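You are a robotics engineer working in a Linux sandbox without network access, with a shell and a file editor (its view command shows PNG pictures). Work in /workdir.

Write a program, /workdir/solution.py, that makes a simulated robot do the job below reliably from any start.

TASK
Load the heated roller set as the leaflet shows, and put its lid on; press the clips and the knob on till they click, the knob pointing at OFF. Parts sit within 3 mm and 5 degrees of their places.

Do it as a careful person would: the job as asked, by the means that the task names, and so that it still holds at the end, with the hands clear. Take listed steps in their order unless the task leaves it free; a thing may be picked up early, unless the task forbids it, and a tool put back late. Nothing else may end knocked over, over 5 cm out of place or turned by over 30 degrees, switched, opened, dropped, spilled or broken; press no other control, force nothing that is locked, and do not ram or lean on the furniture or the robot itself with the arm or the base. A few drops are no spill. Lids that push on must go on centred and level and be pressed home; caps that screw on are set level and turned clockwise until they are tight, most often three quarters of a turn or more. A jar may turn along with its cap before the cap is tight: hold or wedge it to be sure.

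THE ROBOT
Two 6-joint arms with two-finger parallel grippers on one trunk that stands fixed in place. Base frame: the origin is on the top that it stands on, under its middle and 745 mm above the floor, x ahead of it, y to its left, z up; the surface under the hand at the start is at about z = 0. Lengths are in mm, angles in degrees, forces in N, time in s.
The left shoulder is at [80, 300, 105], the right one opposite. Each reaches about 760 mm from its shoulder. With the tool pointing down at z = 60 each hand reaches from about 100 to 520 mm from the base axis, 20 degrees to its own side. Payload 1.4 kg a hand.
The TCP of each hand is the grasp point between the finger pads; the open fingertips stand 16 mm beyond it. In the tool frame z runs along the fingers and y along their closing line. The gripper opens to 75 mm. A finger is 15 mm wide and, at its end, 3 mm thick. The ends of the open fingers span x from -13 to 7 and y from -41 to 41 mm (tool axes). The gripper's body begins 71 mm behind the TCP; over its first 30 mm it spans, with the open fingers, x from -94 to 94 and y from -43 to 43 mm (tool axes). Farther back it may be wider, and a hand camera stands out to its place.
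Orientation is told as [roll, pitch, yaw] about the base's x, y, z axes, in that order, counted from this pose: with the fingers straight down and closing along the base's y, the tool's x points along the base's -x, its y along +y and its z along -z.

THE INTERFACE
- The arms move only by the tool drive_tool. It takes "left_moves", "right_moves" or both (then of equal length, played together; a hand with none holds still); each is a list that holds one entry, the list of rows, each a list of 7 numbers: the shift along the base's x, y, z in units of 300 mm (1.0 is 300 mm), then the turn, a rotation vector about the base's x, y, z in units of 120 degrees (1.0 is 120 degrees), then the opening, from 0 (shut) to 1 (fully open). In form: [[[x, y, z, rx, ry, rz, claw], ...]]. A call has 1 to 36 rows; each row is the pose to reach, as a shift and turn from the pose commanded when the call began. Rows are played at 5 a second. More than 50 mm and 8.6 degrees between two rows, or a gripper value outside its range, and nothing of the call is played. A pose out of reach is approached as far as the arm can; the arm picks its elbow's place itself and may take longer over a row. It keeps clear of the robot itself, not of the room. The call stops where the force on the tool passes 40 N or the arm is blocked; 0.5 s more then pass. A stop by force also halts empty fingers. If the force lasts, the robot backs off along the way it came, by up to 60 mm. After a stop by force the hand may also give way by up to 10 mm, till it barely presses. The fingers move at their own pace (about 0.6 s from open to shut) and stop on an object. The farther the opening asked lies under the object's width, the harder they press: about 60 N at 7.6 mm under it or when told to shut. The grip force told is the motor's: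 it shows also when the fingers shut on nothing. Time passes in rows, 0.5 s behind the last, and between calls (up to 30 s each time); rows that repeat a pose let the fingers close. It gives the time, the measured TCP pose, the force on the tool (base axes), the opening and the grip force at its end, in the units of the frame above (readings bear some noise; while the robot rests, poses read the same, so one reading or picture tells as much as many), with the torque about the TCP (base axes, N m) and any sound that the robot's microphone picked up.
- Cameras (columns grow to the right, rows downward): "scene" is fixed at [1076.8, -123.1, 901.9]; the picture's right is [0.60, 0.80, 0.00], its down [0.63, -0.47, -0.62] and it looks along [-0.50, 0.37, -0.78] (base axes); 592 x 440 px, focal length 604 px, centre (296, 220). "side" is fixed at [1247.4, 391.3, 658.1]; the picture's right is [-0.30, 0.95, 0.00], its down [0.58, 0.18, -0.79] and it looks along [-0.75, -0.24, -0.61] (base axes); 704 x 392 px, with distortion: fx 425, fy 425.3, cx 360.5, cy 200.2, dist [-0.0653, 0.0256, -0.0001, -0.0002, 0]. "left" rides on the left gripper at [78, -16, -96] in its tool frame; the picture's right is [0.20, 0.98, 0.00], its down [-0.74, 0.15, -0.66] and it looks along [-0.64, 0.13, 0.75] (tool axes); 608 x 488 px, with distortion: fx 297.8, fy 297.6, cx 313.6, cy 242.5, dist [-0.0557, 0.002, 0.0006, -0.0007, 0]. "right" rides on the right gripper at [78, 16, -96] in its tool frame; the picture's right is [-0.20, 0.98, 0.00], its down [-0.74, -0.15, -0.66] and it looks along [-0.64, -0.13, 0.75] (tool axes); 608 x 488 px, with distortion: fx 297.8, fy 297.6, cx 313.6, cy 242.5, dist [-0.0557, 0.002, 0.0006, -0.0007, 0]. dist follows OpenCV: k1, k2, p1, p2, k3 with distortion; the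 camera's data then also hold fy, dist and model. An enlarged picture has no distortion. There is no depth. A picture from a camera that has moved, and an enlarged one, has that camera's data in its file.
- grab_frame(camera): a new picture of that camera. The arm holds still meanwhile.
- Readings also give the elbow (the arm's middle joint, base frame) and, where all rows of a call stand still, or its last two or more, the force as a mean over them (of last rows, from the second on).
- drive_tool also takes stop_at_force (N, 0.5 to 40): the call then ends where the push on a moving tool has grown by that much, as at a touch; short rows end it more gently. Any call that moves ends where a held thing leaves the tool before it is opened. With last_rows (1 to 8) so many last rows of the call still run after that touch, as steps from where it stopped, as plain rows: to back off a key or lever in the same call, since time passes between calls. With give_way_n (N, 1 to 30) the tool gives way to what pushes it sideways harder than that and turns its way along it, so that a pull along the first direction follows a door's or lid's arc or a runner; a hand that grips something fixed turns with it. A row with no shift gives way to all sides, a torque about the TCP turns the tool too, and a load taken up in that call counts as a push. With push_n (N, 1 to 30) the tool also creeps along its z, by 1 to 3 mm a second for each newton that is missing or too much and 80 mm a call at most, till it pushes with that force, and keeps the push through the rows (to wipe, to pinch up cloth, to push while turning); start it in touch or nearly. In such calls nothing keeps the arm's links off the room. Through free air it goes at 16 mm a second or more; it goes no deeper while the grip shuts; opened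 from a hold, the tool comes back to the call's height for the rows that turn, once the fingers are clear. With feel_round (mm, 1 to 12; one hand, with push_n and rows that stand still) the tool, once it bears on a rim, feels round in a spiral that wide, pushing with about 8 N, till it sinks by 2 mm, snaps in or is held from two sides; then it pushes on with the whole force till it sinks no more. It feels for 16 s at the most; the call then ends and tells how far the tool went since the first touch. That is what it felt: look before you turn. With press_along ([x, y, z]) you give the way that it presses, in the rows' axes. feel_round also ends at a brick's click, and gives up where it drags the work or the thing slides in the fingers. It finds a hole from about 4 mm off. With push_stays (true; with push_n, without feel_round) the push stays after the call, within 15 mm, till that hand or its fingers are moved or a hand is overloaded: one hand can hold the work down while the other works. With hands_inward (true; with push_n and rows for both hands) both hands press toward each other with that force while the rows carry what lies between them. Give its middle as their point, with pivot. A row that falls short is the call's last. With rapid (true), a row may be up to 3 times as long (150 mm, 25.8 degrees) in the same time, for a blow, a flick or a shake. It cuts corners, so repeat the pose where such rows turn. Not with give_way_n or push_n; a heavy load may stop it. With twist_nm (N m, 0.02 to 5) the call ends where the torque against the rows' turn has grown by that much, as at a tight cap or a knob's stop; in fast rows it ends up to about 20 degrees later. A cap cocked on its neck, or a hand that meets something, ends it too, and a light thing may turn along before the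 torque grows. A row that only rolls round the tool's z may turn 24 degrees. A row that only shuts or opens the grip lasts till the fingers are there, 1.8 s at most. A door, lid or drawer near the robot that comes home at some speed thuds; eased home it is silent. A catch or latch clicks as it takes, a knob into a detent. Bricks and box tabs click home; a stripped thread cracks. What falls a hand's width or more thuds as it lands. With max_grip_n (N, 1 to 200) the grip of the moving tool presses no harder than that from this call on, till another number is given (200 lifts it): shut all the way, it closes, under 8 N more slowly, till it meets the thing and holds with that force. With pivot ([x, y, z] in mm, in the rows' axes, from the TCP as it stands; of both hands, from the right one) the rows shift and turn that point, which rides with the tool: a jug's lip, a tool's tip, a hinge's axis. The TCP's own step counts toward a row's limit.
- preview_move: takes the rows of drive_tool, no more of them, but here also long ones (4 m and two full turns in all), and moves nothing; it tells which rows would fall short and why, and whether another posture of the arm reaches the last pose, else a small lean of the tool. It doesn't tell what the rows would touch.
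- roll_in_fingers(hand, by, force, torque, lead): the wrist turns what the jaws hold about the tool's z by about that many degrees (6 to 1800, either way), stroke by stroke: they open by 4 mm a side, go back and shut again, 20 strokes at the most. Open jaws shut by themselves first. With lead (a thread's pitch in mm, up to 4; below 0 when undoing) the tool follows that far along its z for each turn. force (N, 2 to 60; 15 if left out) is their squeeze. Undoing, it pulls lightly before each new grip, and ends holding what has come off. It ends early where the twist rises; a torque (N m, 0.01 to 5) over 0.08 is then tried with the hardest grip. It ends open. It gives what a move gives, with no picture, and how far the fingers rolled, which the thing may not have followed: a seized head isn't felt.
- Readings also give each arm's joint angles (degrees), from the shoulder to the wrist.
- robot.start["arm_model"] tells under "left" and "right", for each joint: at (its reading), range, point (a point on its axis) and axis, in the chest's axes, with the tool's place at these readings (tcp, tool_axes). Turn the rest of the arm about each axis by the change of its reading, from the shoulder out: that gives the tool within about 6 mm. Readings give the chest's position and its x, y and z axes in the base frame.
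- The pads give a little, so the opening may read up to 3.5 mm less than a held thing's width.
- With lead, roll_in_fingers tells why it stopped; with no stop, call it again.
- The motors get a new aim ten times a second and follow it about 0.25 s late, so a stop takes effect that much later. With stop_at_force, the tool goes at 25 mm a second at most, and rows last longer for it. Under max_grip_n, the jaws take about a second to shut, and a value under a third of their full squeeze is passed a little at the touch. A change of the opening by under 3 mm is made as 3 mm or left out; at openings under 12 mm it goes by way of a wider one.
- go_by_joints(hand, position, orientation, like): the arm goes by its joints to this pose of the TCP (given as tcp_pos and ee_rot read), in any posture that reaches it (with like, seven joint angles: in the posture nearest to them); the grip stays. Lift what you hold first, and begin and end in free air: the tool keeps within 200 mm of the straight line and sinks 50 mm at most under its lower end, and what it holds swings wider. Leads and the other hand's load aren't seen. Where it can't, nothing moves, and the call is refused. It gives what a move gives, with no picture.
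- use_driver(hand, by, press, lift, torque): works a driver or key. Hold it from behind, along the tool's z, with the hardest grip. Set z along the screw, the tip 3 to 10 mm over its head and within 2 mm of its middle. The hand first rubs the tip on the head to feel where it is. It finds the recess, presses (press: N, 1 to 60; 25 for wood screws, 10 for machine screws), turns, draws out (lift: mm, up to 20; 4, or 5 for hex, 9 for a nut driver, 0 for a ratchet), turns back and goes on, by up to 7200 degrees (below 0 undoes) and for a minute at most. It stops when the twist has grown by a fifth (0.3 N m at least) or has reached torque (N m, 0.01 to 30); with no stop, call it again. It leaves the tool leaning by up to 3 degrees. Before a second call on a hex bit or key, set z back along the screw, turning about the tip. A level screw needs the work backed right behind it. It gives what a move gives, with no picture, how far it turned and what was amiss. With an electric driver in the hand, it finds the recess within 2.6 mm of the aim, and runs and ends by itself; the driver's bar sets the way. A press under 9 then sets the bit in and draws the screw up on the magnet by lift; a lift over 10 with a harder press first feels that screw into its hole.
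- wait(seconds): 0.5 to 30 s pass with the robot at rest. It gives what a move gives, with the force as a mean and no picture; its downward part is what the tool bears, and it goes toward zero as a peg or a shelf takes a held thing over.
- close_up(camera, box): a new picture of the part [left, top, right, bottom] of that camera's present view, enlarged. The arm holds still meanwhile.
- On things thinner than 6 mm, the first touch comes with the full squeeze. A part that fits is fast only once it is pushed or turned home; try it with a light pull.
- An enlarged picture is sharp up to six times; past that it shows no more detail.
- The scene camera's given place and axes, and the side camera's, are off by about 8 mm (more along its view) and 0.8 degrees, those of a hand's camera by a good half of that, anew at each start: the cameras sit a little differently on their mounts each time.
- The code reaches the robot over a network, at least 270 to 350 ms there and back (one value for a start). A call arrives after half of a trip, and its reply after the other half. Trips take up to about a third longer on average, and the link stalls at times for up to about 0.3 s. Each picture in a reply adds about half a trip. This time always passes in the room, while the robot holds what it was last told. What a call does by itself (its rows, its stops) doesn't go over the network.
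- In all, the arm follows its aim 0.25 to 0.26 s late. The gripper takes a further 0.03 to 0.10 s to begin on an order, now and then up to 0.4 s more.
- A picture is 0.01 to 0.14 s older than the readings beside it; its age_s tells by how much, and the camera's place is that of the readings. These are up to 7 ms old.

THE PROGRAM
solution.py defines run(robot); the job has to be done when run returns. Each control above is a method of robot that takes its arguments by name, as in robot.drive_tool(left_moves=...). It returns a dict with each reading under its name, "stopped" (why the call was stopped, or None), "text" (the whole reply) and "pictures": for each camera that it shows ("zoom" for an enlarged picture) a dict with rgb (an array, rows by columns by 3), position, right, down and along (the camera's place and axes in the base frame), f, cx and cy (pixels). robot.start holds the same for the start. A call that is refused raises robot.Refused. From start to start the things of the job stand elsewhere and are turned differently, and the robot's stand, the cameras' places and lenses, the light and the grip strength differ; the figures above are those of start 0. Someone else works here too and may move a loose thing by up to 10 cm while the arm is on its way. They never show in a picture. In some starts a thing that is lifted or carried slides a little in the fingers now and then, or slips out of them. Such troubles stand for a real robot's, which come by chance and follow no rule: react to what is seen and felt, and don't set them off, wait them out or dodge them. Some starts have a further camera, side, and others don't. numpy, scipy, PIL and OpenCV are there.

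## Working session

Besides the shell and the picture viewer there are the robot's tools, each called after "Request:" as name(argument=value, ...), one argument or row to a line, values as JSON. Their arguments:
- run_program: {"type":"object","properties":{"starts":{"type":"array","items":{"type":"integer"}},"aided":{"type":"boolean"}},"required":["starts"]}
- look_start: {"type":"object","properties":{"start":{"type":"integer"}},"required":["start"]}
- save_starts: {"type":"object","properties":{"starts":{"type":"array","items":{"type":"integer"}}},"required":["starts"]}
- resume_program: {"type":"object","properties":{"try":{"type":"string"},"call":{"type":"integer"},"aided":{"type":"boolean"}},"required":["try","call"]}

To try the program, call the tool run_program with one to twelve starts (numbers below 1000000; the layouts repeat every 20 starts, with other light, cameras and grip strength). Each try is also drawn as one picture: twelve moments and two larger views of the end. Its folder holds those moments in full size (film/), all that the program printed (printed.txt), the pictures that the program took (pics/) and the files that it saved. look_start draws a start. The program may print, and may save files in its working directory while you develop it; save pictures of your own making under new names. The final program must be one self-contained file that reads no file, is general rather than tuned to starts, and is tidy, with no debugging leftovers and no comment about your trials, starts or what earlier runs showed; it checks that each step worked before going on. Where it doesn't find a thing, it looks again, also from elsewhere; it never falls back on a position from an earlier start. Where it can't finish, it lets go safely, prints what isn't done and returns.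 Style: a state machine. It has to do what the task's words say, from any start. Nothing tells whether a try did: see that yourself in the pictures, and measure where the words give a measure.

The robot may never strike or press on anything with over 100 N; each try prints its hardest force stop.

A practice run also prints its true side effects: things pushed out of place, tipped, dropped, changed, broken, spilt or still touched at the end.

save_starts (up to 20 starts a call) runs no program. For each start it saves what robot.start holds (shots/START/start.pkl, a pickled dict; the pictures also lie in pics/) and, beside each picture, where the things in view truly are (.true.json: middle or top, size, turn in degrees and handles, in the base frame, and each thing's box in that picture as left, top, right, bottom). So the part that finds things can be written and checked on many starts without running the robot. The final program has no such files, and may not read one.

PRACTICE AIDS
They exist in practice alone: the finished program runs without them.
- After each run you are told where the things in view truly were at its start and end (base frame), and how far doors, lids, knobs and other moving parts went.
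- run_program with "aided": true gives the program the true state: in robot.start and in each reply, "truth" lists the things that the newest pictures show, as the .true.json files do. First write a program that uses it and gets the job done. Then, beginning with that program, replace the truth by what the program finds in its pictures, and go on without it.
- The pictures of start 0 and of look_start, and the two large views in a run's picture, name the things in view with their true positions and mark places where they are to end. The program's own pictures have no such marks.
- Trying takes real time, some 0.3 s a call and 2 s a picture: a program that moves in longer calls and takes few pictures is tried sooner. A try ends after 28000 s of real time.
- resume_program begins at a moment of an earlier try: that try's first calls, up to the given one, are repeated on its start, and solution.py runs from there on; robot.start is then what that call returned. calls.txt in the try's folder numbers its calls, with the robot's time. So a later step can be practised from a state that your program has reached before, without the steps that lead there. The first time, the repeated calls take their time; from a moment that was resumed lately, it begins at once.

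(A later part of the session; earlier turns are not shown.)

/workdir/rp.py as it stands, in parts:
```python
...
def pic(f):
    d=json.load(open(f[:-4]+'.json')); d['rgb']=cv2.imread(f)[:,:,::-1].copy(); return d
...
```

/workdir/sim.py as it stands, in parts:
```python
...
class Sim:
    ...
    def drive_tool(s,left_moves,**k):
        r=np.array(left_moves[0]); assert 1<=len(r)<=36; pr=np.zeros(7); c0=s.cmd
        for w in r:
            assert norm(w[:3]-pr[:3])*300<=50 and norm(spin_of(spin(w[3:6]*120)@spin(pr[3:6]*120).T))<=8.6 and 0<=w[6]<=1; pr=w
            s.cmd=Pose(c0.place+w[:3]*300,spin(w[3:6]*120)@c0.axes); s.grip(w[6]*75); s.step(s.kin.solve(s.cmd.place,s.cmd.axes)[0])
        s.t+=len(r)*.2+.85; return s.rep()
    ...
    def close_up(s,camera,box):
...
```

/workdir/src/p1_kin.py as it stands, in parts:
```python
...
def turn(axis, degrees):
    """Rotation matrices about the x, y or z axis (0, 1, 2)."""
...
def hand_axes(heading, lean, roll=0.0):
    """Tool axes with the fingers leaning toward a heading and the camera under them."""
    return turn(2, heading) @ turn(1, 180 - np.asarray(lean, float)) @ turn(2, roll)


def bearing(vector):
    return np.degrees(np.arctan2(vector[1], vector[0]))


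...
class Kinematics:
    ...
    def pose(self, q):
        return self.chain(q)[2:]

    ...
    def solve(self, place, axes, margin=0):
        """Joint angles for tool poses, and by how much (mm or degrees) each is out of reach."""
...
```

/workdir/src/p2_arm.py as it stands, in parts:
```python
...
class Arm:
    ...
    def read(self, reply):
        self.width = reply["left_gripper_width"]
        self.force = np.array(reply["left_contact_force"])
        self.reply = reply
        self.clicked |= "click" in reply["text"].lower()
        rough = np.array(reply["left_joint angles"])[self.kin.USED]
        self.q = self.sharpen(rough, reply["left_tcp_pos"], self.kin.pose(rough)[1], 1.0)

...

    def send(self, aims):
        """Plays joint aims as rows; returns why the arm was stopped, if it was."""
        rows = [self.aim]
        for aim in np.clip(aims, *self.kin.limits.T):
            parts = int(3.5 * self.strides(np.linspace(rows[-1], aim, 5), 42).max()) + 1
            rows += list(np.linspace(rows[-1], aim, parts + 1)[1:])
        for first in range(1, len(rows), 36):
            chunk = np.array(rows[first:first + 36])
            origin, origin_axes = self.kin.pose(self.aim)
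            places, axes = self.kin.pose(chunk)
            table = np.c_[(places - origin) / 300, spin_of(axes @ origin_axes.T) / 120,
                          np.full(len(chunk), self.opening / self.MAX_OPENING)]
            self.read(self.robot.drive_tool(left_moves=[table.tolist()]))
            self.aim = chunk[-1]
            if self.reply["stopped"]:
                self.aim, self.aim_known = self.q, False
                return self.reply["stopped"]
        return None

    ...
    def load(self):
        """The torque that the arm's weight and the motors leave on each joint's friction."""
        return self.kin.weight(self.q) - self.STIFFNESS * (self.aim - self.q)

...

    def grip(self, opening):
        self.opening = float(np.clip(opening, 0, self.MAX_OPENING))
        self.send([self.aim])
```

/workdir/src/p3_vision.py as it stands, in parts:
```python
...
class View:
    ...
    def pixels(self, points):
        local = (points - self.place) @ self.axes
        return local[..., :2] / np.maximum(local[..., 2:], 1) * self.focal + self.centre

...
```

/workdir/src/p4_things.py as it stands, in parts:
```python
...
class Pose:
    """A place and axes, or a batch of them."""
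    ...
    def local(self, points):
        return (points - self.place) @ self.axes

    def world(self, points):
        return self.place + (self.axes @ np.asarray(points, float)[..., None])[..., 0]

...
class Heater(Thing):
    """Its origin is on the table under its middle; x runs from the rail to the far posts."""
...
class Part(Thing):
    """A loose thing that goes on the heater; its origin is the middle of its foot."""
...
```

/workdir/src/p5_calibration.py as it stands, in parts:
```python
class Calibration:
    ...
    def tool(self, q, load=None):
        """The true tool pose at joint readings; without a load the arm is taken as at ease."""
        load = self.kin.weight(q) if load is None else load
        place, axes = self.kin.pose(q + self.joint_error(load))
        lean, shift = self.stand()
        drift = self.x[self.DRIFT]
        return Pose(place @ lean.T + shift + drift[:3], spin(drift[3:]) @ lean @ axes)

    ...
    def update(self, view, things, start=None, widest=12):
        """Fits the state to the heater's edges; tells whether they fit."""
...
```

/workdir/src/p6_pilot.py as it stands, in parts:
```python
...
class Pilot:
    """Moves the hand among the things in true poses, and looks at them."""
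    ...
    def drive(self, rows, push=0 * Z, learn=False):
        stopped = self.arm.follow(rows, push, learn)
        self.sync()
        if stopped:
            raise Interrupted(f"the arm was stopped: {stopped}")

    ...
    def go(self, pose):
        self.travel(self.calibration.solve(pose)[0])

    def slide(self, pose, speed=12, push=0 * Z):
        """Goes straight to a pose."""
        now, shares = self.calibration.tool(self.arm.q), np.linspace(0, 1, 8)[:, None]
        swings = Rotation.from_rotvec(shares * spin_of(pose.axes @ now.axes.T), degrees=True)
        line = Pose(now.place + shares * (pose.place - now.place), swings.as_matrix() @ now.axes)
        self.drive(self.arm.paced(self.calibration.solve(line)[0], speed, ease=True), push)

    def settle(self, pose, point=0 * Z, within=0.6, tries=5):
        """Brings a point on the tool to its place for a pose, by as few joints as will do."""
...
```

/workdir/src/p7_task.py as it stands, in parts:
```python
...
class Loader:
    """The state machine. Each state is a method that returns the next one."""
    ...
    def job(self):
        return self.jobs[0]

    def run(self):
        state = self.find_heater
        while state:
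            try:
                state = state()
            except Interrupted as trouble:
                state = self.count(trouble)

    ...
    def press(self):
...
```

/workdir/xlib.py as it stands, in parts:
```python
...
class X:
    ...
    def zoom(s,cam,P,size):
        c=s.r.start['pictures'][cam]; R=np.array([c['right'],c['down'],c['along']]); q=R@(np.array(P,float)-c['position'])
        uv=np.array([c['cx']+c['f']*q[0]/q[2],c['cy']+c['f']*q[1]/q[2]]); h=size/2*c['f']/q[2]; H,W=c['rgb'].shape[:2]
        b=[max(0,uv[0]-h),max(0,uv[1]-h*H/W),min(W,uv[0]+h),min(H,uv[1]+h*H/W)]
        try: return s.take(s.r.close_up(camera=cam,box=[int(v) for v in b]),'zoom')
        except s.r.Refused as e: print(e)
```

```bash
cd /workdir && python3 - <<'E'
import pickle, numpy as np
np.set_printoptions(precision=1, suppress=True, linewidth=200)
L=pickle.load(open('runs/016_start19/log.pkl','rb'))
last=None
for i,d in enumerate(L):
    if i>285 and 'truth' in d:
        T=d['truth'] if isinstance(d['truth'],list) else d['truth']['things']
        s=[(t['centre'],t['yaw'],t['tilt']) for t in T if ('clip' in t['name'] or 'knob' in t['name']) and t['centre'][2]>30]
        if s!=last: print(i,d['call'],s)
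        last=s
print([t for t in T if 'knob' in t['name']])
E
tail -n 12 runs/016_start19/calls.txt | cut -c1-200; ls runs/016_start19/pics | tail -40 | grep png | tr '\n' ' '
```

```text
286 close_up []
364 drive_tool [([610.0, 287.0, 51.0], 173.0, 1)]
365 drive_tool [([411.0, 134.0, 118.0], -180.0, 1)]
367 drive_tool [([431.0, 137.0, 101.0], -180.0, 1)]
369 drive_tool [([430.0, 137.0, 98.0], -179.0, 1)]
370 drive_tool [([429.0, 136.0, 98.0], 180.0, 1)]
371 drive_tool [([430.0, 137.0, 98.0], 180.0, 1)]
372 drive_tool [([430.0, 138.0, 95.0], 179.0, 2)]
373 drive_tool [([430.0, 138.0, 95.0], 180.0, 2)]
374 drive_tool [([430.0, 137.0, 87.0], -180.0, 3)]
375 drive_tool [([432.0, 137.0, 80.0], -179.0, 0)]
376 drive_tool [([432.0, 138.0, 70.0], 179.0, 0)]
385 drive_tool [([432.0, 138.0, 69.0], 179.0, 0)]
400 drive_tool [([670.0, 286.0, 53.0], -175.0, 1), ([432.0, 138.0, 69.0], 179.0, 0)]
401 drive_tool [([382.0, 172.0, 116.0], 179.0, 0), ([432.0, 138.0, 69.0], 179.0, 0)]
403 drive_tool [([430.0, 172.0, 100.0], -180.0, 1), ([432.0, 138.0, 69.0], 179.0, 0)]
405 drive_tool [([430.0, 172.0, 97.0], -180.0, 1), ([432.0, 138.0, 69.0], 179.0, 0)]
406 drive_tool [([430.0, 171.0, 94.0], -179.0, 1), ([432.0, 138.0, 69.0], 179.0, 0)]
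407 drive_tool [([431.0, 171.0, 88.0], -179.0, 0), ([432.0, 138.0, 69.0], 179.0, 0)]
408 drive_tool [([431.0, 171.0, 80.0], -180.0, 2), ([432.0, 138.0, 69.0], 179.0, 0)]
409 drive_tool [([432.0, 172.0, 70.0], 180.0, 0), ([432.0, 138.0, 69.0], 179.0, 0)]
418 drive_tool [([432.0, 172.0, 70.0], 179.0, 0), ([432.0, 138.0, 69.0], 179.0, 0)]
419 drive_tool [([432.0, 172.0, 70.0], 179.0, 1), ([432.0, 138.0, 69.0], 179.0, 0)]
421 drive_tool [([432.0, 172.0, 69.0], 179.0, 0), ([432.0, 138.0, 69.0], 179.0, 0)]
[]
434 839.1 s drive_tool
435 840.7 s drive_tool
436 843.2 s drive_tool
437 846.6 s drive_tool
438 847.0 s close_up
439 849.4 s drive_tool
440 849.8 s close_up
441 851.9 s drive_tool
442 853.7 s drive_tool
443 855.6 s drive_tool
444 857.4 s drive_tool
445 859.5 s drive_tool
376_zoom.png 378_zoom.png 390_zoom.png 403_zoom.png 405_zoom.png 407_zoom.png 414_zoom.png 416_zoom.png 428_zoom.png 443_zoom.png 445_zoom.png 447_zoom.png 452_zoom.png 454_zoom.png 463_zoom.png 479_zoom.png 481_zoom.png 483_zoom.png 490_zoom.png 492_zoom.png 
```

```bash
cd /workdir && cat rv.py mont.py; ls runs/016_start19/film runs/016_start19; ls runs/016_start19/pics | grep png | tail -32 | tr '\n' ' '
```

```text
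"""rebuild the views of a logged run: rv(run) -> {call: View (with .things, .truth)}"""
from ms import *
def rv(run,only=None):
    Lg=pickle.load(open(f'/workdir/runs/{run}/log.pkl','rb')); st=dict(Lg[0]); f0=f'/workdir/runs/{run}/pics/000_left.png'
    st['pictures']={'left':pic(f0 if os.path.exists(f0) else '/workdir/shots/15/pics/000_left.png')}
    fs=sorted(glob.glob(f'/workdir/runs/{run}/pics/*zoom.png')); calls=[(i,l) for i,l in enumerate(Lg) if l['call']=='close_up']; out={}; kin=Kinematics(st)
    for f,(i,l) in zip(fs,calls):
        if 'x' not in l or (only is not None and i not in only): continue
        v=View(pic(f),l['q'],l['load'],l['width']); H=Heater(); C=Calibration(kin,st,H); C.x=l['x'].copy(); C.cov=l['cov'].astype(float); C.place_view(v); hand=Hand(); hand.move_to(v.tool); v.mask(hand.outlines(v.width))
        v.f=f; v.C=C; v.H=H; v.hand=hand; v.things=[]; v.truth=l.get('truth')
        for n,c,p,a,car in l['things']:
            if n=='Heater': v.things.append(H); continue
            t=Roller(c) if n=='Roller' else globals()[n](); t.move_to(Pose(p,a)); t.car=car; v.things.append(t)
        out[i]=v
    return out
def show(v,z=1,gain=1.2,things=None,crop=None):
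    im=wire(v,[],z,gain); m=cv2.resize(v.free,None,fx=z,fy=z,interpolation=cv2.INTER_NEAREST); cs,_=cv2.findContours(m.astype(np.uint8),cv2.RETR_LIST,cv2.CHAIN_APPROX_SIMPLE); cv2.drawContours(im,cs,-1,(0,160,0),1)
    for t in things or v.things:
        e=t.seen_edges(v,v.things)
        if len(e): paint(v,e[:,:3],z,(0,255,255),im)
    cv2.putText(im,v.f[-12:-9],(4,14),0,.5,(0,0,255),1)
    return im if crop is None else im[int(crop[1]*z):int(crop[3]*z),int(crop[0]*z):int(crop[2]*z)]
if __name__=='__main__':
    ims=[]
    for a in sys.argv[3:]:
        run,ks=a.split(':'); ks=[int(k) for k in ks.split(',')]; V=rv(run,ks); ims+=[show(V[k],crop=(0,0,608,int(sys.argv[2]))) for k in ks]
    mont('/workdir/v/a.png',ims,int(sys.argv[1]))
import sys,cv2,numpy as np
def mont(out,files,cols=2,scale=1.0,label=True):
    ims=[cv2.imread(f) if isinstance(f,str) else f for f in files]
    if scale!=1: ims=[cv2.resize(i,None,fx=scale,fy=scale,interpolation=cv2.INTER_AREA if scale<1 else cv2.INTER_CUBIC) for i in ims]
    h=max(i.shape[0] for i in ims);w=max(i.shape[1] for i in ims)
    rows=(len(ims)+cols-1)//cols
    M=np.zeros((rows*h,cols*w,3),np.uint8)
    for k,i in enumerate(ims):
        r,c=divmod(k,cols); M[r*h:r*h+i.shape[0],c*w:c*w+i.shape[1]]=i
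        if label and isinstance(files[k],str): cv2.putText(M,files[k].split('/')[-1][:-4],(c*w+4,r*h+14),0,0.5,(0,255,255),1)
    cv2.imwrite(out,M)
if __name__=='__main__':
    mont(sys.argv[1],sys.argv[4:],int(sys.argv[2]),float(sys.argv[3]))
runs/016_start19:
calls.txt
film
film.png
log.pkl
pics
printed.txt
solution.py

runs/016_start19/film:
00_0s.png
01_47s.png
02_75s.png
03_110s.png
04_162s.png
05_203s.png
06_285s.png
07_355s.png
08_492s.png
09_679s.png
10_754s.png
11_860s.png
306_zoom.png 312_zoom.png 314_zoom.png 325_zoom.png 328_zoom.png 330_zoom.png 335_zoom.png 337_zoom.png 349_zoom.png 365_zoom.png 367_zoom.png 369_zoom.png 376_zoom.png 378_zoom.png 390_zoom.png 403_zoom.png 405_zoom.png 407_zoom.png 414_zoom.png 416_zoom.png 428_zoom.png 443_zoom.png 445_zoom.png 447_zoom.png 452_zoom.png 454_zoom.png 463_zoom.png 479_zoom.png 481_zoom.png 483_zoom.png 490_zoom.png 492_zoom.png 
```

```bash
cd /workdir && python3 mont.py v/a.png 3 0.8 runs/016_start19/pics/{390,403,463,479,490,492}_zoom.png
```

```text
(no output)
```

View /workdir/v/a.png

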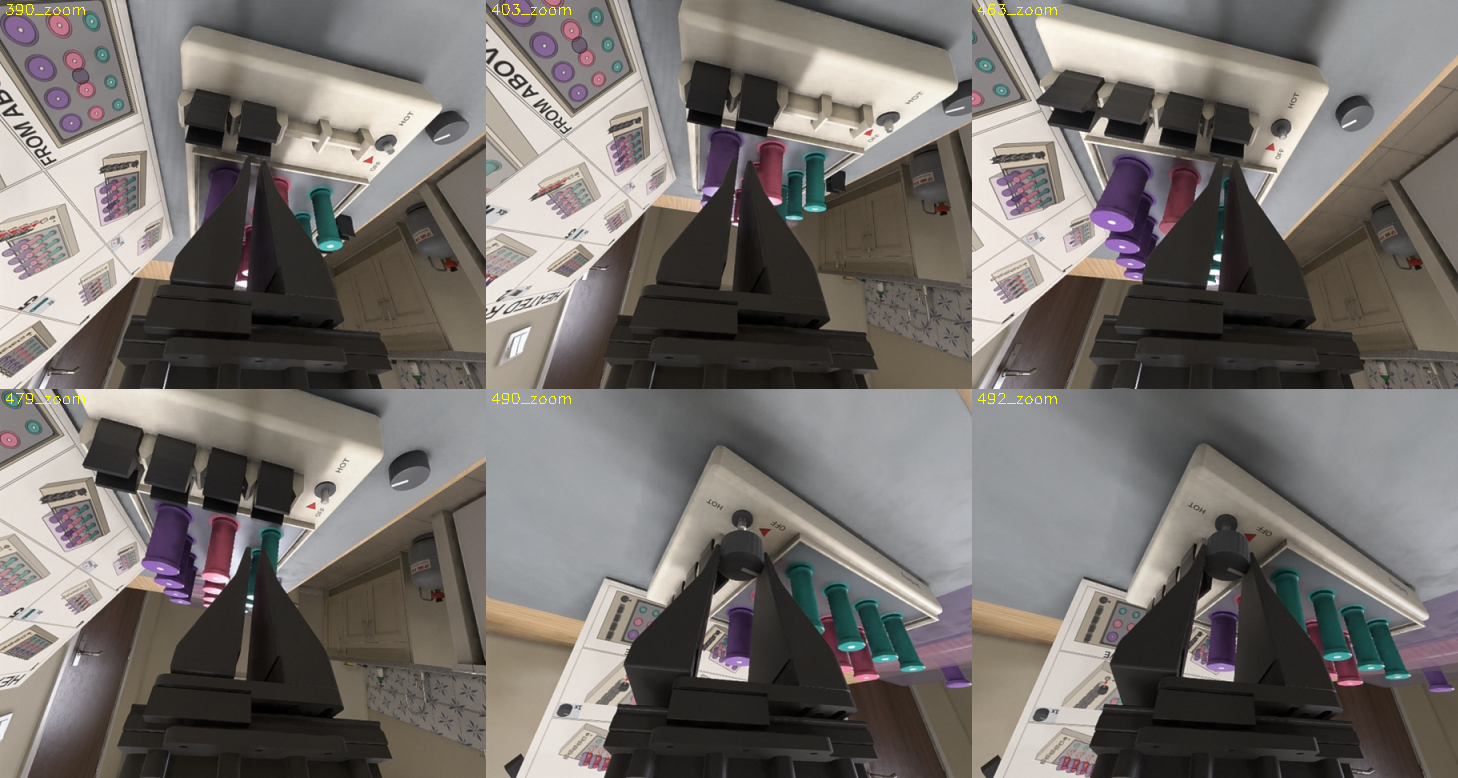

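```bash
cd /workdir && cat rp.py | head -40; cat > exp/log.py <<'E'


import pickle, time, traceback, io, os, glob
np.set_printoptions(precision=1, suppress=True, linewidth=200, legacy='1.25')
RESUME = None
class Logged:
    def __init__(s, robot, first=0):
        s.r = robot; s.start = robot.start; s.Refused = robot.Refused; s.time = 0; s.states = {}
        s.log = [dict(call='none')] * first + [dict({k: v for k, v in robot.start.items() if k != 'pictures'}, call='start')]
    def __getattr__(s, name):
        def call(**k):
            r = getattr(s.r, name)(**k)
            d = {a: b for a, b in r.items() if a != 'pictures'}; d['call'] = name; d['args'] = k
            s.log.append(d); s.time = r.get('time', s.time)
            if r.get('stopped'): print('STOPPED', len(s.log) - 1, r['stopped'])
            if r.get('heard'): print('SOUND', len(s.log) - 1, r['heard'])
            return r
        return call
    def save(s): pickle.dump(s.log, open('log.pkl', 'wb')); pickle.dump(s.states, open('states.pkl', 'wb'))
class Pick(pickle.Pickler):
    def persistent_id(s, o):
        if isinstance(o, Logged): return 'robot'
        if isinstance(o, type) and globals().get(o.__name__) is o and o.__module__ == Loader.__module__: return o.__name__
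def freeze(o):
    b = io.BytesIO(); Pick(b).dump(o); return b.getvalue()
def thaw(b, robot):
    u = pickle.Unpickler(io.BytesIO(b)); u.persistent_load = lambda k: robot if k == 'robot' else globals()[k]; return u.load()
QUIET = ('grasp', 'release', 'insert', 'approach')
def traced(robot, cls):
    import inspect
    for name in [n for n, f in vars(cls).items() if n in STATES]:
        def wrapped(self, f=getattr(cls, name), name=name):
            k = len(robot.log) - 1; robot.states[k, name] = freeze(self)
            print('[%d %.0fs] %s' % (k, robot.time, name), flush=True); return f(self)
        wrapped.__name__ = name; setattr(cls, name, wrapped)
STATES = 'find_heater calibrate search choose approach grasp carry align insert release verify recover press'.split()
_fit = Part.fit
def fit(self, view, *a, **k):
    b = self.place.copy(); r = _fit(self, view, *a, **k)
    if self.carrier or (r[0] < .6 and r[1] > .35 and self in a[0]): print('    fit', self.name, self.place, '%.2f %.2f' % r, 'moved', self.place - b)
    return r
Part.fit = fit
_look = Pilot.look
def look(self):
    v = _look(self); print('  look #%d' % (len(self.robot.log) - 1), 'due' * v.heater_due, 'seen' * v.heater_seen, *map(float, v.report), 'at', self.hand.place, 'lean %.0f' % np.degrees(np.arccos(-self.hand.axes[2, 2])), 'heading %.0f' % bearing(self.hand.axes[:, 2]))
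    self.robot.log[-1].update(q=v.q, load=v.load, width=v.width, x=self.calibration.x.copy(), cov=self.calibration.cov.astype(np.float32), things=[(type(t).__name__, getattr(t, 'colour', 0), t.place.copy(), t.axes.copy(), type(t.carrier).__name__) for t in self.things])
    return v
Pilot.look = look
def truth(robot, word, low=-99):
    for d in robot.log[::-1]:
        if 'truth' in d: return [(t['centre'], t['yaw'], t['tilt']) for t in d['truth'] if word in t['name'] and t['centre'][2] > low]
def script(loader, state): loader.run(getattr(loader, state))
def run(robot):
    try:
        if RESUME:
            name, call, state = RESUME; first = pickle.load(open('/workdir/shots/%s/start.pkl' % 15, 'rb'))
            robot = Logged(robot, call); robot.start = dict(first, **{k: v for k, v in robot.start.items() if k != 'pictures'})
            loader = thaw(pickle.load(open('/workdir/runs/%s/states.pkl' % name, 'rb'))[call, state], robot); traced(robot, Loader)
            script(loader, state)
        else:
            robot = Logged(robot); traced(robot, Loader); Loader(robot).run()
    except Exception: print(traceback.format_exc())
    finally: robot.save()
E
cat > replay.py <<'E'
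"""replay a logged run offline with the present source, to make states.pkl"""
from rp import *
name=sys.argv[1]; R=f'/workdir/runs/{name}'; Lg=pickle.load(open(R+'/log.pkl','rb')); fs=sorted(glob.glob(R+'/pics/*zoom.png'))
class Done(BaseException): pass
class Rep:
    Refused=ValueError
    def __init__(s): s.start=dict(Lg[0],pictures={'left':pic(R+'/pics/000_left.png')}); s.k=0; s.p=0
    def __getattr__(s,n):
        def call(**k):
            s.k+=1
            if s.k>=len(Lg): raise Done
            d=dict(Lg[s.k]); assert d['call']==n,(s.k,n)
            if n=='drive_tool': e=abs(np.array(k['left_moves'])-d['args']['left_moves']).max(); assert e<1e-3,(s.k,e)
            if n=='close_up': d['pictures']={'zoom':pic(fs[s.p])}; s.p+=1
            return d
        return call
exec(open('exp/log.py').read()); os.makedirs('/tmp/rep',exist_ok=True); os.chdir('/tmp/rep')
try: run(Rep())
except Done: pass
os.system(f'cp states.pkl {R}/')
E
python3 - <<'E'
import re
s=open('/workdir/src/p7_task.py').read()
s=s.replace("""    def run(self):
        state = self.find_heater
""","""    def run(self, state=None):
        state = state or self.find_heater
""")
open('/workdir/src/p7_task.py','w').write(s)
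E
ls runs/016_start19/pics | head; python3 replay.py 016_start19 | tail -5
```

```text
"""replay helpers"""
import glob,pickle,json,sys,os,time
for f in sorted(glob.glob('/workdir/src/p*.py')): exec(compile(open(f).read(),f,'exec'))
from mont import mont
np.set_printoptions(precision=2,suppress=True,linewidth=200)
class Fake:
    Refused=Exception
    def __init__(s,start): s.start=start
def pic(f):
    d=json.load(open(f[:-4]+'.json')); d['rgb']=cv2.imread(f)[:,:,::-1].copy(); return d
def load(run):
    Lg=pickle.load(open(f'/workdir/runs/{run}/log.pkl','rb')); st=dict(Lg[0]); st['pictures']={'left':pic(f'/workdir/runs/{run}/pics/000_left.png')}
    fs=sorted(glob.glob(f'/workdir/runs/{run}/pics/*zoom.png')); calls=[(i,l) for i,l in enumerate(Lg) if l['call']=='close_up']
    return Fake(st),[(f,dict(l,n=i)) for f,(i,l) in zip(fs,calls)]
def paint(v,pts,z=1,col=(0,255,255),im=None,box=None):
    if im is None: im=cv2.resize(v.rgb[:,:,::-1].astype(np.uint8),None,fx=z,fy=z,interpolation=cv2.INTER_CUBIC)
    for u in v.pixels(np.array(pts,float).reshape(-1,3)):
        if abs(u).max()<3000: cv2.circle(im,tuple(np.round(((u+.5)*z-.5)*8).astype(int).tolist()),6,col,-1,cv2.LINE_AA,3)
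    return im
000_left.json
000_left.png
000_right.json
000_right.png
000_scene.json
000_scene.png
000_side.json
000_side.png
002_zoom.json
002_zoom.png
    fit knob [428.6 210.6  72.6] 0.90 0.57 moved [ 0.1 -0.4 -0.2]
[443 856s] insert
inserted [0.7 0.5 9. ] 4.0
knob: it did not go on
[445 860s] recover
```

```bash
cd /workdir && cat mk.sh; cat > exp/e9.py <<'E'

RESUME = ('016_start19', 341, 'press')
def focus(L, view, p, r=25):
    u = view.pixels(p); u = (u - view.centre) * 297.8 / view.focal + [313, 242]
    L.pilot.robot.close_up(camera='left', box=[int(u[0] - r), int(u[1] - r), int(u[0] + r), int(u[1] + r)])
def script(L, state):
    pilot, part, R = L.pilot, L.part, L.pilot.robot
    axes = L.heater.axes @ hand_axes(0, 11); tip = 16 * Z
    top = (L.heater @ L.job.seat).world([0, 0, 33]); pose = Pose(top - axes @ tip, axes)
    L.arm.opening = 6; pilot.go(pose + 20 * Z); view = pilot.look(); focus(L, view, top - 10 * Z)
    print(truth(R, 'clip', 40))
    pilot.settle(pose + 14 * Z, tip, within=0.8); pilot.slide(pose, speed=6)
    q = pilot.calibration.solve(pose)[0]
    for force in (3, 6, 9, 12, 15, 18, 21, 24, 27, 30, 33, 36):
        pilot.drive([q], -force * Z)
        print('pushed', force, L.arm.force, pose.local(L.hand.place), truth(R, 'clip', 40))
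        if force in (12, 30): R.close_up(camera='left', box=[230, 110, 390, 240]); focus(L, view, top)
    pilot.drive([L.arm.q]); print(L.arm.force, truth(R, 'clip', 40))
    pilot.slide(pose + 25 * Z); print(L.arm.force, truth(R, 'clip', 40))
E
./mk.sh exp/log.py exp/e9.py
```

```text
#!/bin/sh
# mk.sh [experiment files]: builds solution.py from the parts
cd /workdir && cat src/p*.py "$@" > solution.py
```

Request:
resume_program(
  try="016_start19",
  call=341,
  aided=true,
)

```text
start 19: the program ran to its end; ended at 693 s after 23 calls; force stops 0; side effects: none; picture: runs/017_start19/film.png
truly, at the start (base frame, mm): roller heater middle [550.0, 142.0, 53.0], turned 180.0 degrees; large roller middle [345.0, 282.0, 40.0], turned -180.0 degrees; large roller middle [279.0, 216.0, 40.0], turned 180.0 degrees; large roller middle [213.0, 150.0, 40.0], turned 180.0 degrees; roller lid middle [825.0, 182.0, 57.0], turned -90.0 degrees; large roller middle [345.0, 84.0, 40.0], turned 180.0 degrees; medium roller middle [279.0, 282.0, 40.0], turned -180.0 degrees; medium roller middle [213.0, 216.0, 40.0], turned 180.0 degrees; medium roller middle [345.0, 150.0, 40.0], turned 180.0 degrees; medium roller middle [279.0, 84.0, 40.0], turned 180.0 degrees; small roller middle [213.0, 282.0, 40.0], turned -180.0 degrees; small roller middle [345.0, 216.0, 40.0], turned 180.0 degrees; small roller middle [279.0, 150.0, 40.0], turned 180.0 degrees; small roller middle [213.0, 84.0, 40.0], turned 180.0 degrees; roller clip middle [670.0, 287.0, 27.0], turned -175.0 degrees; roller clip middle [610.0, 287.0, 27.0], turned 172.0 degrees
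truly, at the end (base frame, mm): roller heater middle [550.0, 142.0, 53.0], turned 180.0 degrees; large roller middle [562.0, 89.0, 82.0], turned -168.0 degrees; large roller middle [614.0, 90.0, 82.0], turned 152.0 degrees; large roller middle [666.0, 90.0, 82.0], turned 164.0 degrees; roller lid middle [825.0, 182.0, 57.0], turned -90.0 degrees; large roller middle [510.0, 90.0, 82.0], turned -177.0 degrees; medium roller middle [666.0, 142.0, 82.0], turned 151.0 degrees; medium roller middle [615.0, 142.0, 82.0], turned 157.0 degrees; medium roller middle [562.0, 142.0, 82.0], turned -170.0 degrees; medium roller middle [510.0, 142.0, 82.0], turned -152.0 degrees; small roller middle [510.0, 194.0, 82.0], turned 140.0 degrees; small roller middle [562.0, 194.0, 82.0], turned -173.0 degrees; small roller middle [614.0, 194.0, 82.0], turned -159.0 degrees; small roller middle [666.0, 194.0, 82.0], turned -142.0 degrees; roller clip middle [670.0, 287.0, 27.0], turned -175.0 degrees; roller clip middle [610.0, 287.0, 27.0], turned 172.0 degrees
  look #343  seen 41.0 0.85 0.3 at [425.9 100.2 118.8] lean 11 heading -0
[]
pushed 3 [-0.3 -0.4  2.1] [-1.4  0.3 -1.5] []
pushed 6 [ 1.3 -0.5  5.2] [-1.6  0.6 -1.3] []
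pushed 9 [ 2.2 -1.8  8.9] [-2.3 -0.6 -0.7] []
pushed 12 [-6.5  4.   5.7] [-1.3  0.8 -1.1] []
pushed 15 [ 1.9 -0.9 14.1] [-2.6 -0.5  0. ] []
pushed 18 [-1.9  0.8 15.3] [-2.9 -0.3  0.3] []
pushed 21 [ 0.7 -1.3 18.3] [-3.  -0.6  0.4] []
pushed 24 [-0.1  0.7 20. ] [-2.6 -0.9  0.2] []
pushed 27 [-0.8  0.3 22.2] [-1.8 -0.3  1.4] []
pushed 30 [-4.6  2.  23. ] [-1.1 -0.4  3.6] []
pushed 33 [ 0.1  0.5 27. ] [-0.9  0.1  5.8] []
pushed 36 [-1.5 -0.1 29.2] [-0.9 -0.   5.9] []
[ 2.2 -1.7  5. ] []
[-0.8  0.8 -1.1] []
```

```bash
cd /workdir && ls runs/017_start19/pics | grep png | tail; python3 - <<'E'
import pickle, numpy as np
L=pickle.load(open('runs/017_start19/log.pkl','rb'))
for i,d in enumerate(L):
    if d['call']=='close_up': print(i,d['args'],[t['name'] for t in d['truth']])
E
python3 mont.py v/a.png 3 0.7 $(ls runs/017_start19/pics/*zoom.png | tail -6)
```

```text
391_zoom.png
392_zoom.png
399_zoom.png
400_zoom.png
408_zoom.png
409_zoom.png
343 {'camera': 'left', 'box': [0, 0, 608, 488]} ['roller heater', 'large roller', 'large roller', 'large roller', 'roller lid', 'large roller', 'medium roller', 'medium roller', 'medium roller', 'medium roller', 'small roller', 'small roller', 'small roller', 'small roller', 'roller clip', 'roller clip']
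344 {'camera': 'left', 'box': [297, 132, 347, 182]} ['roller heater', 'large roller', 'large roller', 'large roller', 'roller lid', 'large roller', 'medium roller', 'medium roller', 'medium roller', 'medium roller', 'small roller', 'small roller', 'small roller', 'small roller', 'roller clip', 'roller clip']
351 {'camera': 'left', 'box': [230, 110, 390, 240]} ['roller heater', 'large roller', 'large roller', 'large roller', 'roller lid', 'large roller', 'medium roller', 'medium roller', 'medium roller', 'medium roller', 'small roller', 'small roller', 'small roller', 'small roller', 'roller clip', 'roller clip']
352 {'camera': 'left', 'box': [296, 145, 346, 195]} ['roller heater', 'large roller', 'large roller', 'large roller', 'roller lid', 'large roller', 'medium roller', 'medium roller', 'medium roller', 'medium roller', 'small roller', 'small roller', 'small roller', 'small roller', 'roller clip', 'roller clip']
359 {'camera': 'left', 'box': [230, 110, 390, 240]} ['roller heater', 'large roller', 'large roller', 'large roller', 'roller lid', 'large roller', 'medium roller', 'medium roller', 'medium roller', 'medium roller', 'small roller', 'small roller', 'small roller', 'small roller', 'roller clip', 'roller clip']
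360 {'camera': 'left', 'box': [296, 145, 346, 195]} ['roller heater', 'large roller', 'large roller', 'large roller', 'roller lid', 'large roller', 'medium roller', 'medium roller', 'medium roller', 'medium roller', 'small roller', 'small roller', 'small roller', 'small roller', 'roller clip', 'roller clip']
```

View /workdir/v/a.png

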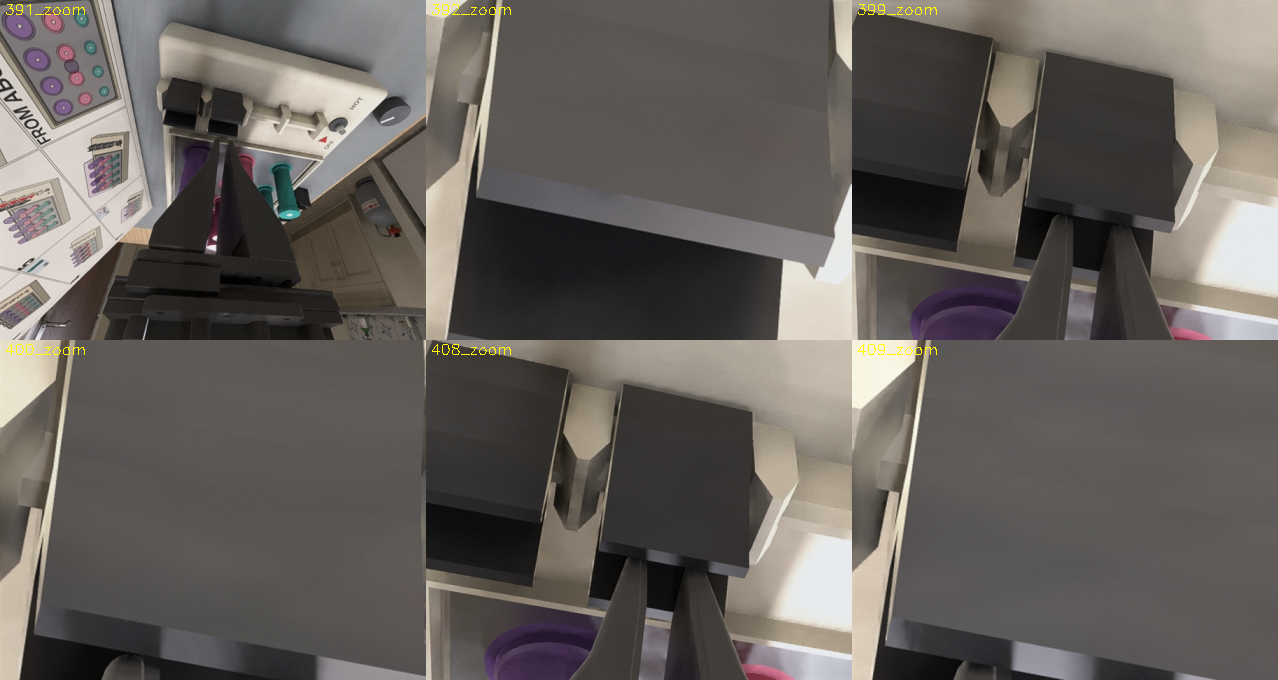

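```bash
cd /workdir && python3 - <<'E'
s=open('/workdir/src/p2_arm.py').read()
s=s.replace('''    def send(self, aims):
''','''    def send(self, aims, **options):
''').replace("self.robot.drive_tool(left_moves=[table.tolist()])","self.robot.drive_tool(left_moves=[table.tolist()], **options)")
s=s.replace('''    def grip(self, opening):
        self.opening = float(np.clip(opening, 0, self.MAX_OPENING))
        self.send([self.aim])''','''    def grip(self, opening, force=200):
        self.opening = float(np.clip(opening, 0, self.MAX_OPENING))
        self.send([self.aim], max_grip_n=force)''')
s=s.replace('''self.clicked |= "click" in reply["text"].lower()''','''self.clicked |= any(word in str(reply.get("heard")) for word in ("snap", "click"))''')
open('/workdir/src/p2_arm.py','w').write(s)
s=open('/workdir/src/p6_pilot.py').read()
s=s.replace('''    def grip(self, opening):
        self.arm.grip(opening)''','''    def grip(self, opening, force=200):
        self.arm.grip(opening, force)''')
open('/workdir/src/p6_pilot.py','w').write(s)
E
cat > exp/e9.py <<'E'

RESUME = ('016_start19', 341, 'press')
def tug(L, slot, force=2):
    pilot, R = L.pilot, L.pilot.robot
    pose = L.heater @ Pose(Heater.SLOTS[slot]) @ Pose([-3, 0, 43], hand_axes(0, 16))
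    L.arm.opening = 29; pilot.go(pose + 20 * Z); pilot.look(); pilot.settle(pose + 14 * Z, within=0.8); pilot.slide(pose, speed=6)
    pilot.grip(0, force); print('gripped', L.arm.width, L.arm.reply['left_finger_force'], pose.local(L.hand.place)); R.close_up(camera='left', box=[230, 110, 390, 240])
    pilot.slide(pose + 14 * Z, speed=6); print('lifted', L.arm.width, L.arm.force, pose.local(L.hand.place)); R.close_up(camera='left', box=[230, 110, 390, 240])
    pilot.grip(29); pilot.slide(pose + 25 * Z)
def script(L, state):
    tug(L, 1)
    L.press()
    tug(L, 1)
    tug(L, 0)
E
./mk.sh exp/log.py exp/e9.py
```

```text
(no output)
```

Request:
resume_program(
  try="016_start19",
  call=341,
)

```text
start 19: the program ran to its end; ended at 739 s after 49 calls; force stops 0; side effects: none; picture: runs/018_start19/film.png
truly, at the start (base frame, mm): roller heater middle [550.0, 142.0, 53.0], turned 180.0 degrees; large roller middle [345.0, 282.0, 40.0], turned -180.0 degrees; large roller middle [279.0, 216.0, 40.0], turned 180.0 degrees; large roller middle [213.0, 150.0, 40.0], turned 180.0 degrees; roller lid middle [825.0, 182.0, 57.0], turned -90.0 degrees; large roller middle [345.0, 84.0, 40.0], turned 180.0 degrees; medium roller middle [279.0, 282.0, 40.0], turned -180.0 degrees; medium roller middle [213.0, 216.0, 40.0], turned 180.0 degrees; medium roller middle [345.0, 150.0, 40.0], turned 180.0 degrees; medium roller middle [279.0, 84.0, 40.0], turned 180.0 degrees; small roller middle [213.0, 282.0, 40.0], turned -180.0 degrees; small roller middle [345.0, 216.0, 40.0], turned 180.0 degrees; small roller middle [279.0, 150.0, 40.0], turned 180.0 degrees; small roller middle [213.0, 84.0, 40.0], turned 180.0 degrees; roller clip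 middle [670.0, 287.0, 27.0], turned -175.0 degrees; roller clip middle [610.0, 287.0, 27.0], turned 172.0 degrees
truly, at the end (base frame, mm): roller heater middle [550.0, 142.0, 53.0], turned 180.0 degrees; large roller middle [562.0, 89.0, 82.0], turned -168.0 degrees; large roller middle [614.0, 90.0, 82.0], turned 152.0 degrees; large roller middle [666.0, 90.0, 82.0], turned 164.0 degrees; roller lid middle [825.0, 182.0, 57.0], turned -90.0 degrees; large roller middle [510.0, 90.0, 82.0], turned -177.0 degrees; medium roller middle [666.0, 142.0, 82.0], turned 150.0 degrees; medium roller middle [615.0, 142.0, 82.0], turned 157.0 degrees; medium roller middle [562.0, 142.0, 82.0], turned -170.0 degrees; medium roller middle [510.0, 142.0, 82.0], turned -152.0 degrees; small roller middle [510.0, 194.0, 82.0], turned 140.0 degrees; small roller middle [562.0, 194.0, 82.0], turned -173.0 degrees; small roller middle [614.0, 194.0, 82.0], turned -159.0 degrees; small roller middle [666.0, 194.0, 82.0], turned -142.0 degrees; roller clip middle [670.0, 287.0, 27.0], turned -175.0 degrees; roller clip middle [610.0, 287.0, 27.0], turned 172.0 degrees
  look #343  seen 63.0 0.71 3.3 at [425.7 100.4 114.8] lean 16 heading -1
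gripped 23.7 5.7 [-0.8 -0.4 -1.2]
lifted 23.7 [-1.9  1.8 -2.4] [ -3.6   1.1 -13.2]
[354 678s] press
  look #356  seen 46.0 0.83 3.8 at [425.1 100.1 119. ] lean 11 heading 0
    fit clip [427.1 100.   49.6] 0.76 0.57 moved [-0.4  0.4 -1.6]
loose (0.76, 0.5681818181818182) [-0.4  0.4 -1.6]
pushed 6 [ 0.6 -0.1  5.4] [-1.2 -0.2 -1.2] False
pushed 12 [-0.9  0.4 10.1] [-0.8 -1.3 -0.8] False
pushed 18 [ 0.3  0.3 14.2] [-1.4 -1.4 -0.1] False
pushed 24 [ 2.6 -1.5 21.4] [-1.2 -0.8  1.7] False
pushed 30 [-3.8  2.1 24.5] [-0.5 -1.   2.4] False
pushed 36 [-0.6  0.5 29.7] [-0.2 -0.5  6. ] False
  look #371  seen 58.0 0.74 1.0 at [424.5  98.8 115.7] lean 17 heading -1
gripped 23.7 3.9 [-1.8  0.3 -1.5]
lifted 23.7 [ 2.2 -1.2  0.6] [ -3.6   0.9 -14.1]
  look #381  seen 66.0 0.8 0.5 at [422.9  62.2 114.1] lean 16 heading -0
gripped 23.7 5.1 [-1.3  1.1 -1.4]
lifted 23.7 [ 1.6 -0.2  0.3] [-1.9  1.4 -1.8]
```

```bash
cd /workdir && cat > exp/e9.py <<'E'

RESUME = ('016_start19', 410, 'press')
def grip_press(L, slot, dx=0, dy=0, lean=13, roll=0):
    pilot, R = L.pilot, L.pilot.robot
    pose = L.heater @ Pose(Heater.SLOTS[slot]) @ Pose([-3, 0, 40], turn(0, roll) @ hand_axes(0, lean))
    L.arm.opening = 28; pilot.go(pose + 20 * Z); pilot.look(); pilot.settle(pose + 14 * Z, within=0.8, tries=3); pilot.slide(pose, speed=6)
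    pilot.grip(0); print('slot', slot, dx, dy, roll, 'gripped', L.arm.width, L.arm.reply['left_finger_force'], pose.local(L.hand.place), truth(R, 'clip', 40))
    q = pilot.calibration.solve(pilot.calibration.tool(L.arm.q) + [dx, dy, -1])[0]; L.arm.clicked = False
    for force in (3, 6, 9, 12, 15, 18, 22, 26, 30, 34, 38):
        pilot.drive([q], -force * Z)
        print('  pushed', force, L.arm.force, pose.local(L.hand.place), truth(R, 'clip', 40)[:1])
        if L.arm.clicked: break
    pilot.drive([L.arm.q])
    return pose
def pull(L, pose):
    pilot, R = L.pilot, L.pilot.robot
    q = L.arm.q.copy(); z = L.hand.place[2]
    for force in (4, 8, 12, 16, 20, 25, 30):
        pilot.drive([q], force * Z)
        print('  pulled', force, L.arm.force, pose.local(L.hand.place), truth(R, 'clip', 40)[:1])
        if L.hand.place[2] > z + 5: break
    pilot.drive([L.arm.q]); pilot.slide(pose + 3 * Z, speed=6)
def off(L, pose):
    L.pilot.grip(28); L.pilot.slide(pose + 25 * Z)
def script(L, state):
    off(L, grip_press(L, 1))
    for k in ({}, dict(dx=3), dict(roll=3)):
        pose = grip_press(L, 3, **k); pull(L, pose); off(L, pose)
E
./mk.sh exp/log.py exp/e9.py
```

```text
(no output)
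```

Request:
resume_program(
  try="016_start19",
  call=410,
  aided=true,
)

```text
start 19: the program ran to its end; ended at 951 s after 86 calls; force stops 0; side effects: none; picture: runs/019_start19/film.png
truly, at the start (base frame, mm): roller heater middle [550.0, 142.0, 53.0], turned 180.0 degrees; large roller middle [345.0, 282.0, 40.0], turned -180.0 degrees; large roller middle [279.0, 216.0, 40.0], turned 180.0 degrees; large roller middle [213.0, 150.0, 40.0], turned 180.0 degrees; roller lid middle [825.0, 182.0, 57.0], turned -90.0 degrees; large roller middle [345.0, 84.0, 40.0], turned 180.0 degrees; medium roller middle [279.0, 282.0, 40.0], turned -180.0 degrees; medium roller middle [213.0, 216.0, 40.0], turned 180.0 degrees; medium roller middle [345.0, 150.0, 40.0], turned 180.0 degrees; medium roller middle [279.0, 84.0, 40.0], turned 180.0 degrees; small roller middle [213.0, 282.0, 40.0], turned -180.0 degrees; small roller middle [345.0, 216.0, 40.0], turned 180.0 degrees; small roller middle [279.0, 150.0, 40.0], turned 180.0 degrees; small roller middle [213.0, 84.0, 40.0], turned 180.0 degrees; roller clip middle [670.0, 287.0, 27.0], turned -175.0 degrees; roller clip middle [610.0, 287.0, 27.0], turned 172.0 degrees
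truly, at the end (base frame, mm): roller heater middle [550.0, 141.0, 53.0], turned -180.0 degrees; large roller middle [562.0, 89.0, 82.0], turned -168.0 degrees; large roller middle [614.0, 90.0, 82.0], turned 153.0 degrees; large roller middle [666.0, 90.0, 82.0], turned 165.0 degrees; roller lid middle [825.0, 182.0, 57.0], turned -90.0 degrees; large roller middle [510.0, 89.0, 82.0], turned -177.0 degrees; medium roller middle [665.0, 141.0, 82.0], turned 151.0 degrees; medium roller middle [614.0, 141.0, 82.0], turned 158.0 degrees; medium roller middle [562.0, 141.0, 82.0], turned -170.0 degrees; medium roller middle [510.0, 141.0, 82.0], turned -152.0 degrees; small roller middle [510.0, 193.0, 82.0], turned 141.0 degrees; small roller middle [561.0, 193.0, 82.0], turned -173.0 degrees; small roller middle [613.0, 193.0, 82.0], turned -159.0 degrees; small roller middle [665.0, 194.0, 82.0], turned -141.0 degrees; roller clip middle [432.0, 170.0, 69.0], turned 180.0 degrees; roller clip middle [432.0, 136.0, 69.0], turned 179.0 degrees
 2.2 at [426.  167.5 112. ] lean 13 heading -1
slot 3 3 0 0 gripped 23.0 60.3 [-1.7  1.3 -0.9] [([432.0, 171.0, 69.0], -179.0, 0), ([432.0, 137.0, 69.0], 179.0, 0)]
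  pushed 3 [-0.2 -0.5  1.8] [-1.7  1.4 -0.6] [([432.0, 171.0, 69.0], -179.0, 0)]
  pushed 6 [ 0.3 -1.3  5.2] [-1.6  1.1 -0.7] [([432.0, 171.0, 69.0], -179.0, 0)]
  pushed 9 [ 2.2 -1.2 10.2] [-1.5  0.4 -0.3] [([432.0, 171.0, 69.0], -179.0, 0)]
  pushed 12 [ 0.  -0.2 10.6] [-1.5  0.7 -0.1] [([432.0, 171.0, 69.0], -179.0, 0)]
  pushed 15 [-0.7 -0.4 12.2] [-1.6  1.2 -0.1] [([432.0, 171.0, 69.0], -179.0, 0)]
  pushed 18 [-0.2  0.  15.1] [-1.7  1.3 -0.1] [([432.0, 171.0, 69.0], -179.0, 0)]
  pushed 22 [ 0.4 -0.2 18.9] [-1.6  0.6  0.1] [([432.0, 171.0, 69.0], -179.0, 0)]
  pushed 26 [-1.2  0.6 22.8] [-1.3  1.5  0.4] [([432.0, 171.0, 69.0], -179.0, 0)]
  pushed 30 [-0.9  0.2 24.9] [0.6 1.1 3. ] [([432.0, 171.0, 69.0], -179.0, 0)]
  pushed 34 [ 0.3  0.6 27.4] [0.7 1.5 4.9] [([432.0, 171.0, 69.0], -179.0, 0)]
  pushed 38 [-0.8  1.7 31.4] [1.2 0.7 4.8] [([432.0, 171.0, 69.0], -179.0, 0)]
  pulled 4 [-2.3  0.7 -6.4] [-1.5  0.5 -1.1] [([432.0, 171.0, 69.0], -179.0, 0)]
SOUND 468 pop
  pulled 8 [-0.3  0.  -5.1] [-2.5  1.4 -3.1] [([432.0, 171.0, 71.0], -179.0, 0)]
  pulled 12 [-1.6  0.6 -4.9] [ -4.2   1.  -10.5] [([432.0, 170.0, 79.0], -179.0, 1)]
  look #475  seen 67.0 0.93 11.8 at [423.8 167.6 110.8] lean 13 heading 13
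slot 3 0 0 3 gripped 23.0 60.2 [-2.4 -0.1 -1. ] [([432.0, 171.0, 71.0], 179.0, 2), ([432.0, 137.0, 69.0], 179.0, 0)]
  pushed 3 [ 3.2 -1.7  3.4] [-2.2 -0.4 -0.9] [([432.0, 171.0, 70.0], 179.0, 2)]
  pushed 6 [ 2.4 -0.2  7. ] [-2.5  0.2 -0.1] [([432.0, 171.0, 70.0], 179.0, 2)]
  pushed 9 [ 0.  -0.3  7.1] [-1.8 -1.2 -0.7] [([431.0, 171.0, 70.0], 180.0, 2)]
  pushed 12 [0.1 0.9 9.3] [-2.1 -0.4 -0.4] [([432.0, 171.0, 70.0], 180.0, 2)]
  pushed 15 [ 1.4 -0.3 10.7] [-1.6 -1.5 -0.3] [([431.0, 171.0, 70.0], 180.0, 2)]
SOUND 485 snap
  pushed 18 [-1.8  1.1 14.8] [-2.2 -0.4  1.2] [([432.0, 171.0, 69.0], 180.0, 1)]
  pulled 4 [-3.   1.3 -5.5] [-2.2 -0.1  0.5] [([432.0, 171.0, 69.0], 180.0, 1)]
  pulled 8 [ 0.2 -0.2 -6. ] [-2.1 -0.7 -0.1] [([432.0, 171.0, 69.0], 180.0, 1)]
  pulled 12 [ 1.5 -1.  -7.6] [-2.1 -0.1  0.1] [([432.0, 171.0, 69.0], 180.0, 1)]
  pulled 16 [  0.6  -1.  -10. ] [-2.4 -0.4 -0. ] [([432.0, 171.0, 69.0], 180.0, 1)]
  pulled 20 [  2.3  -1.3 -13. ] [-3.1  0.6 -1.6] [([432.0, 171.0, 70.0], 180.0, 0)]
  pulled 25 [  2.4  -0.6 -17. ] [ -7.1  -0.7 -10. ] [([434.0, 169.0, 80.0], -180.0, 2)]
```

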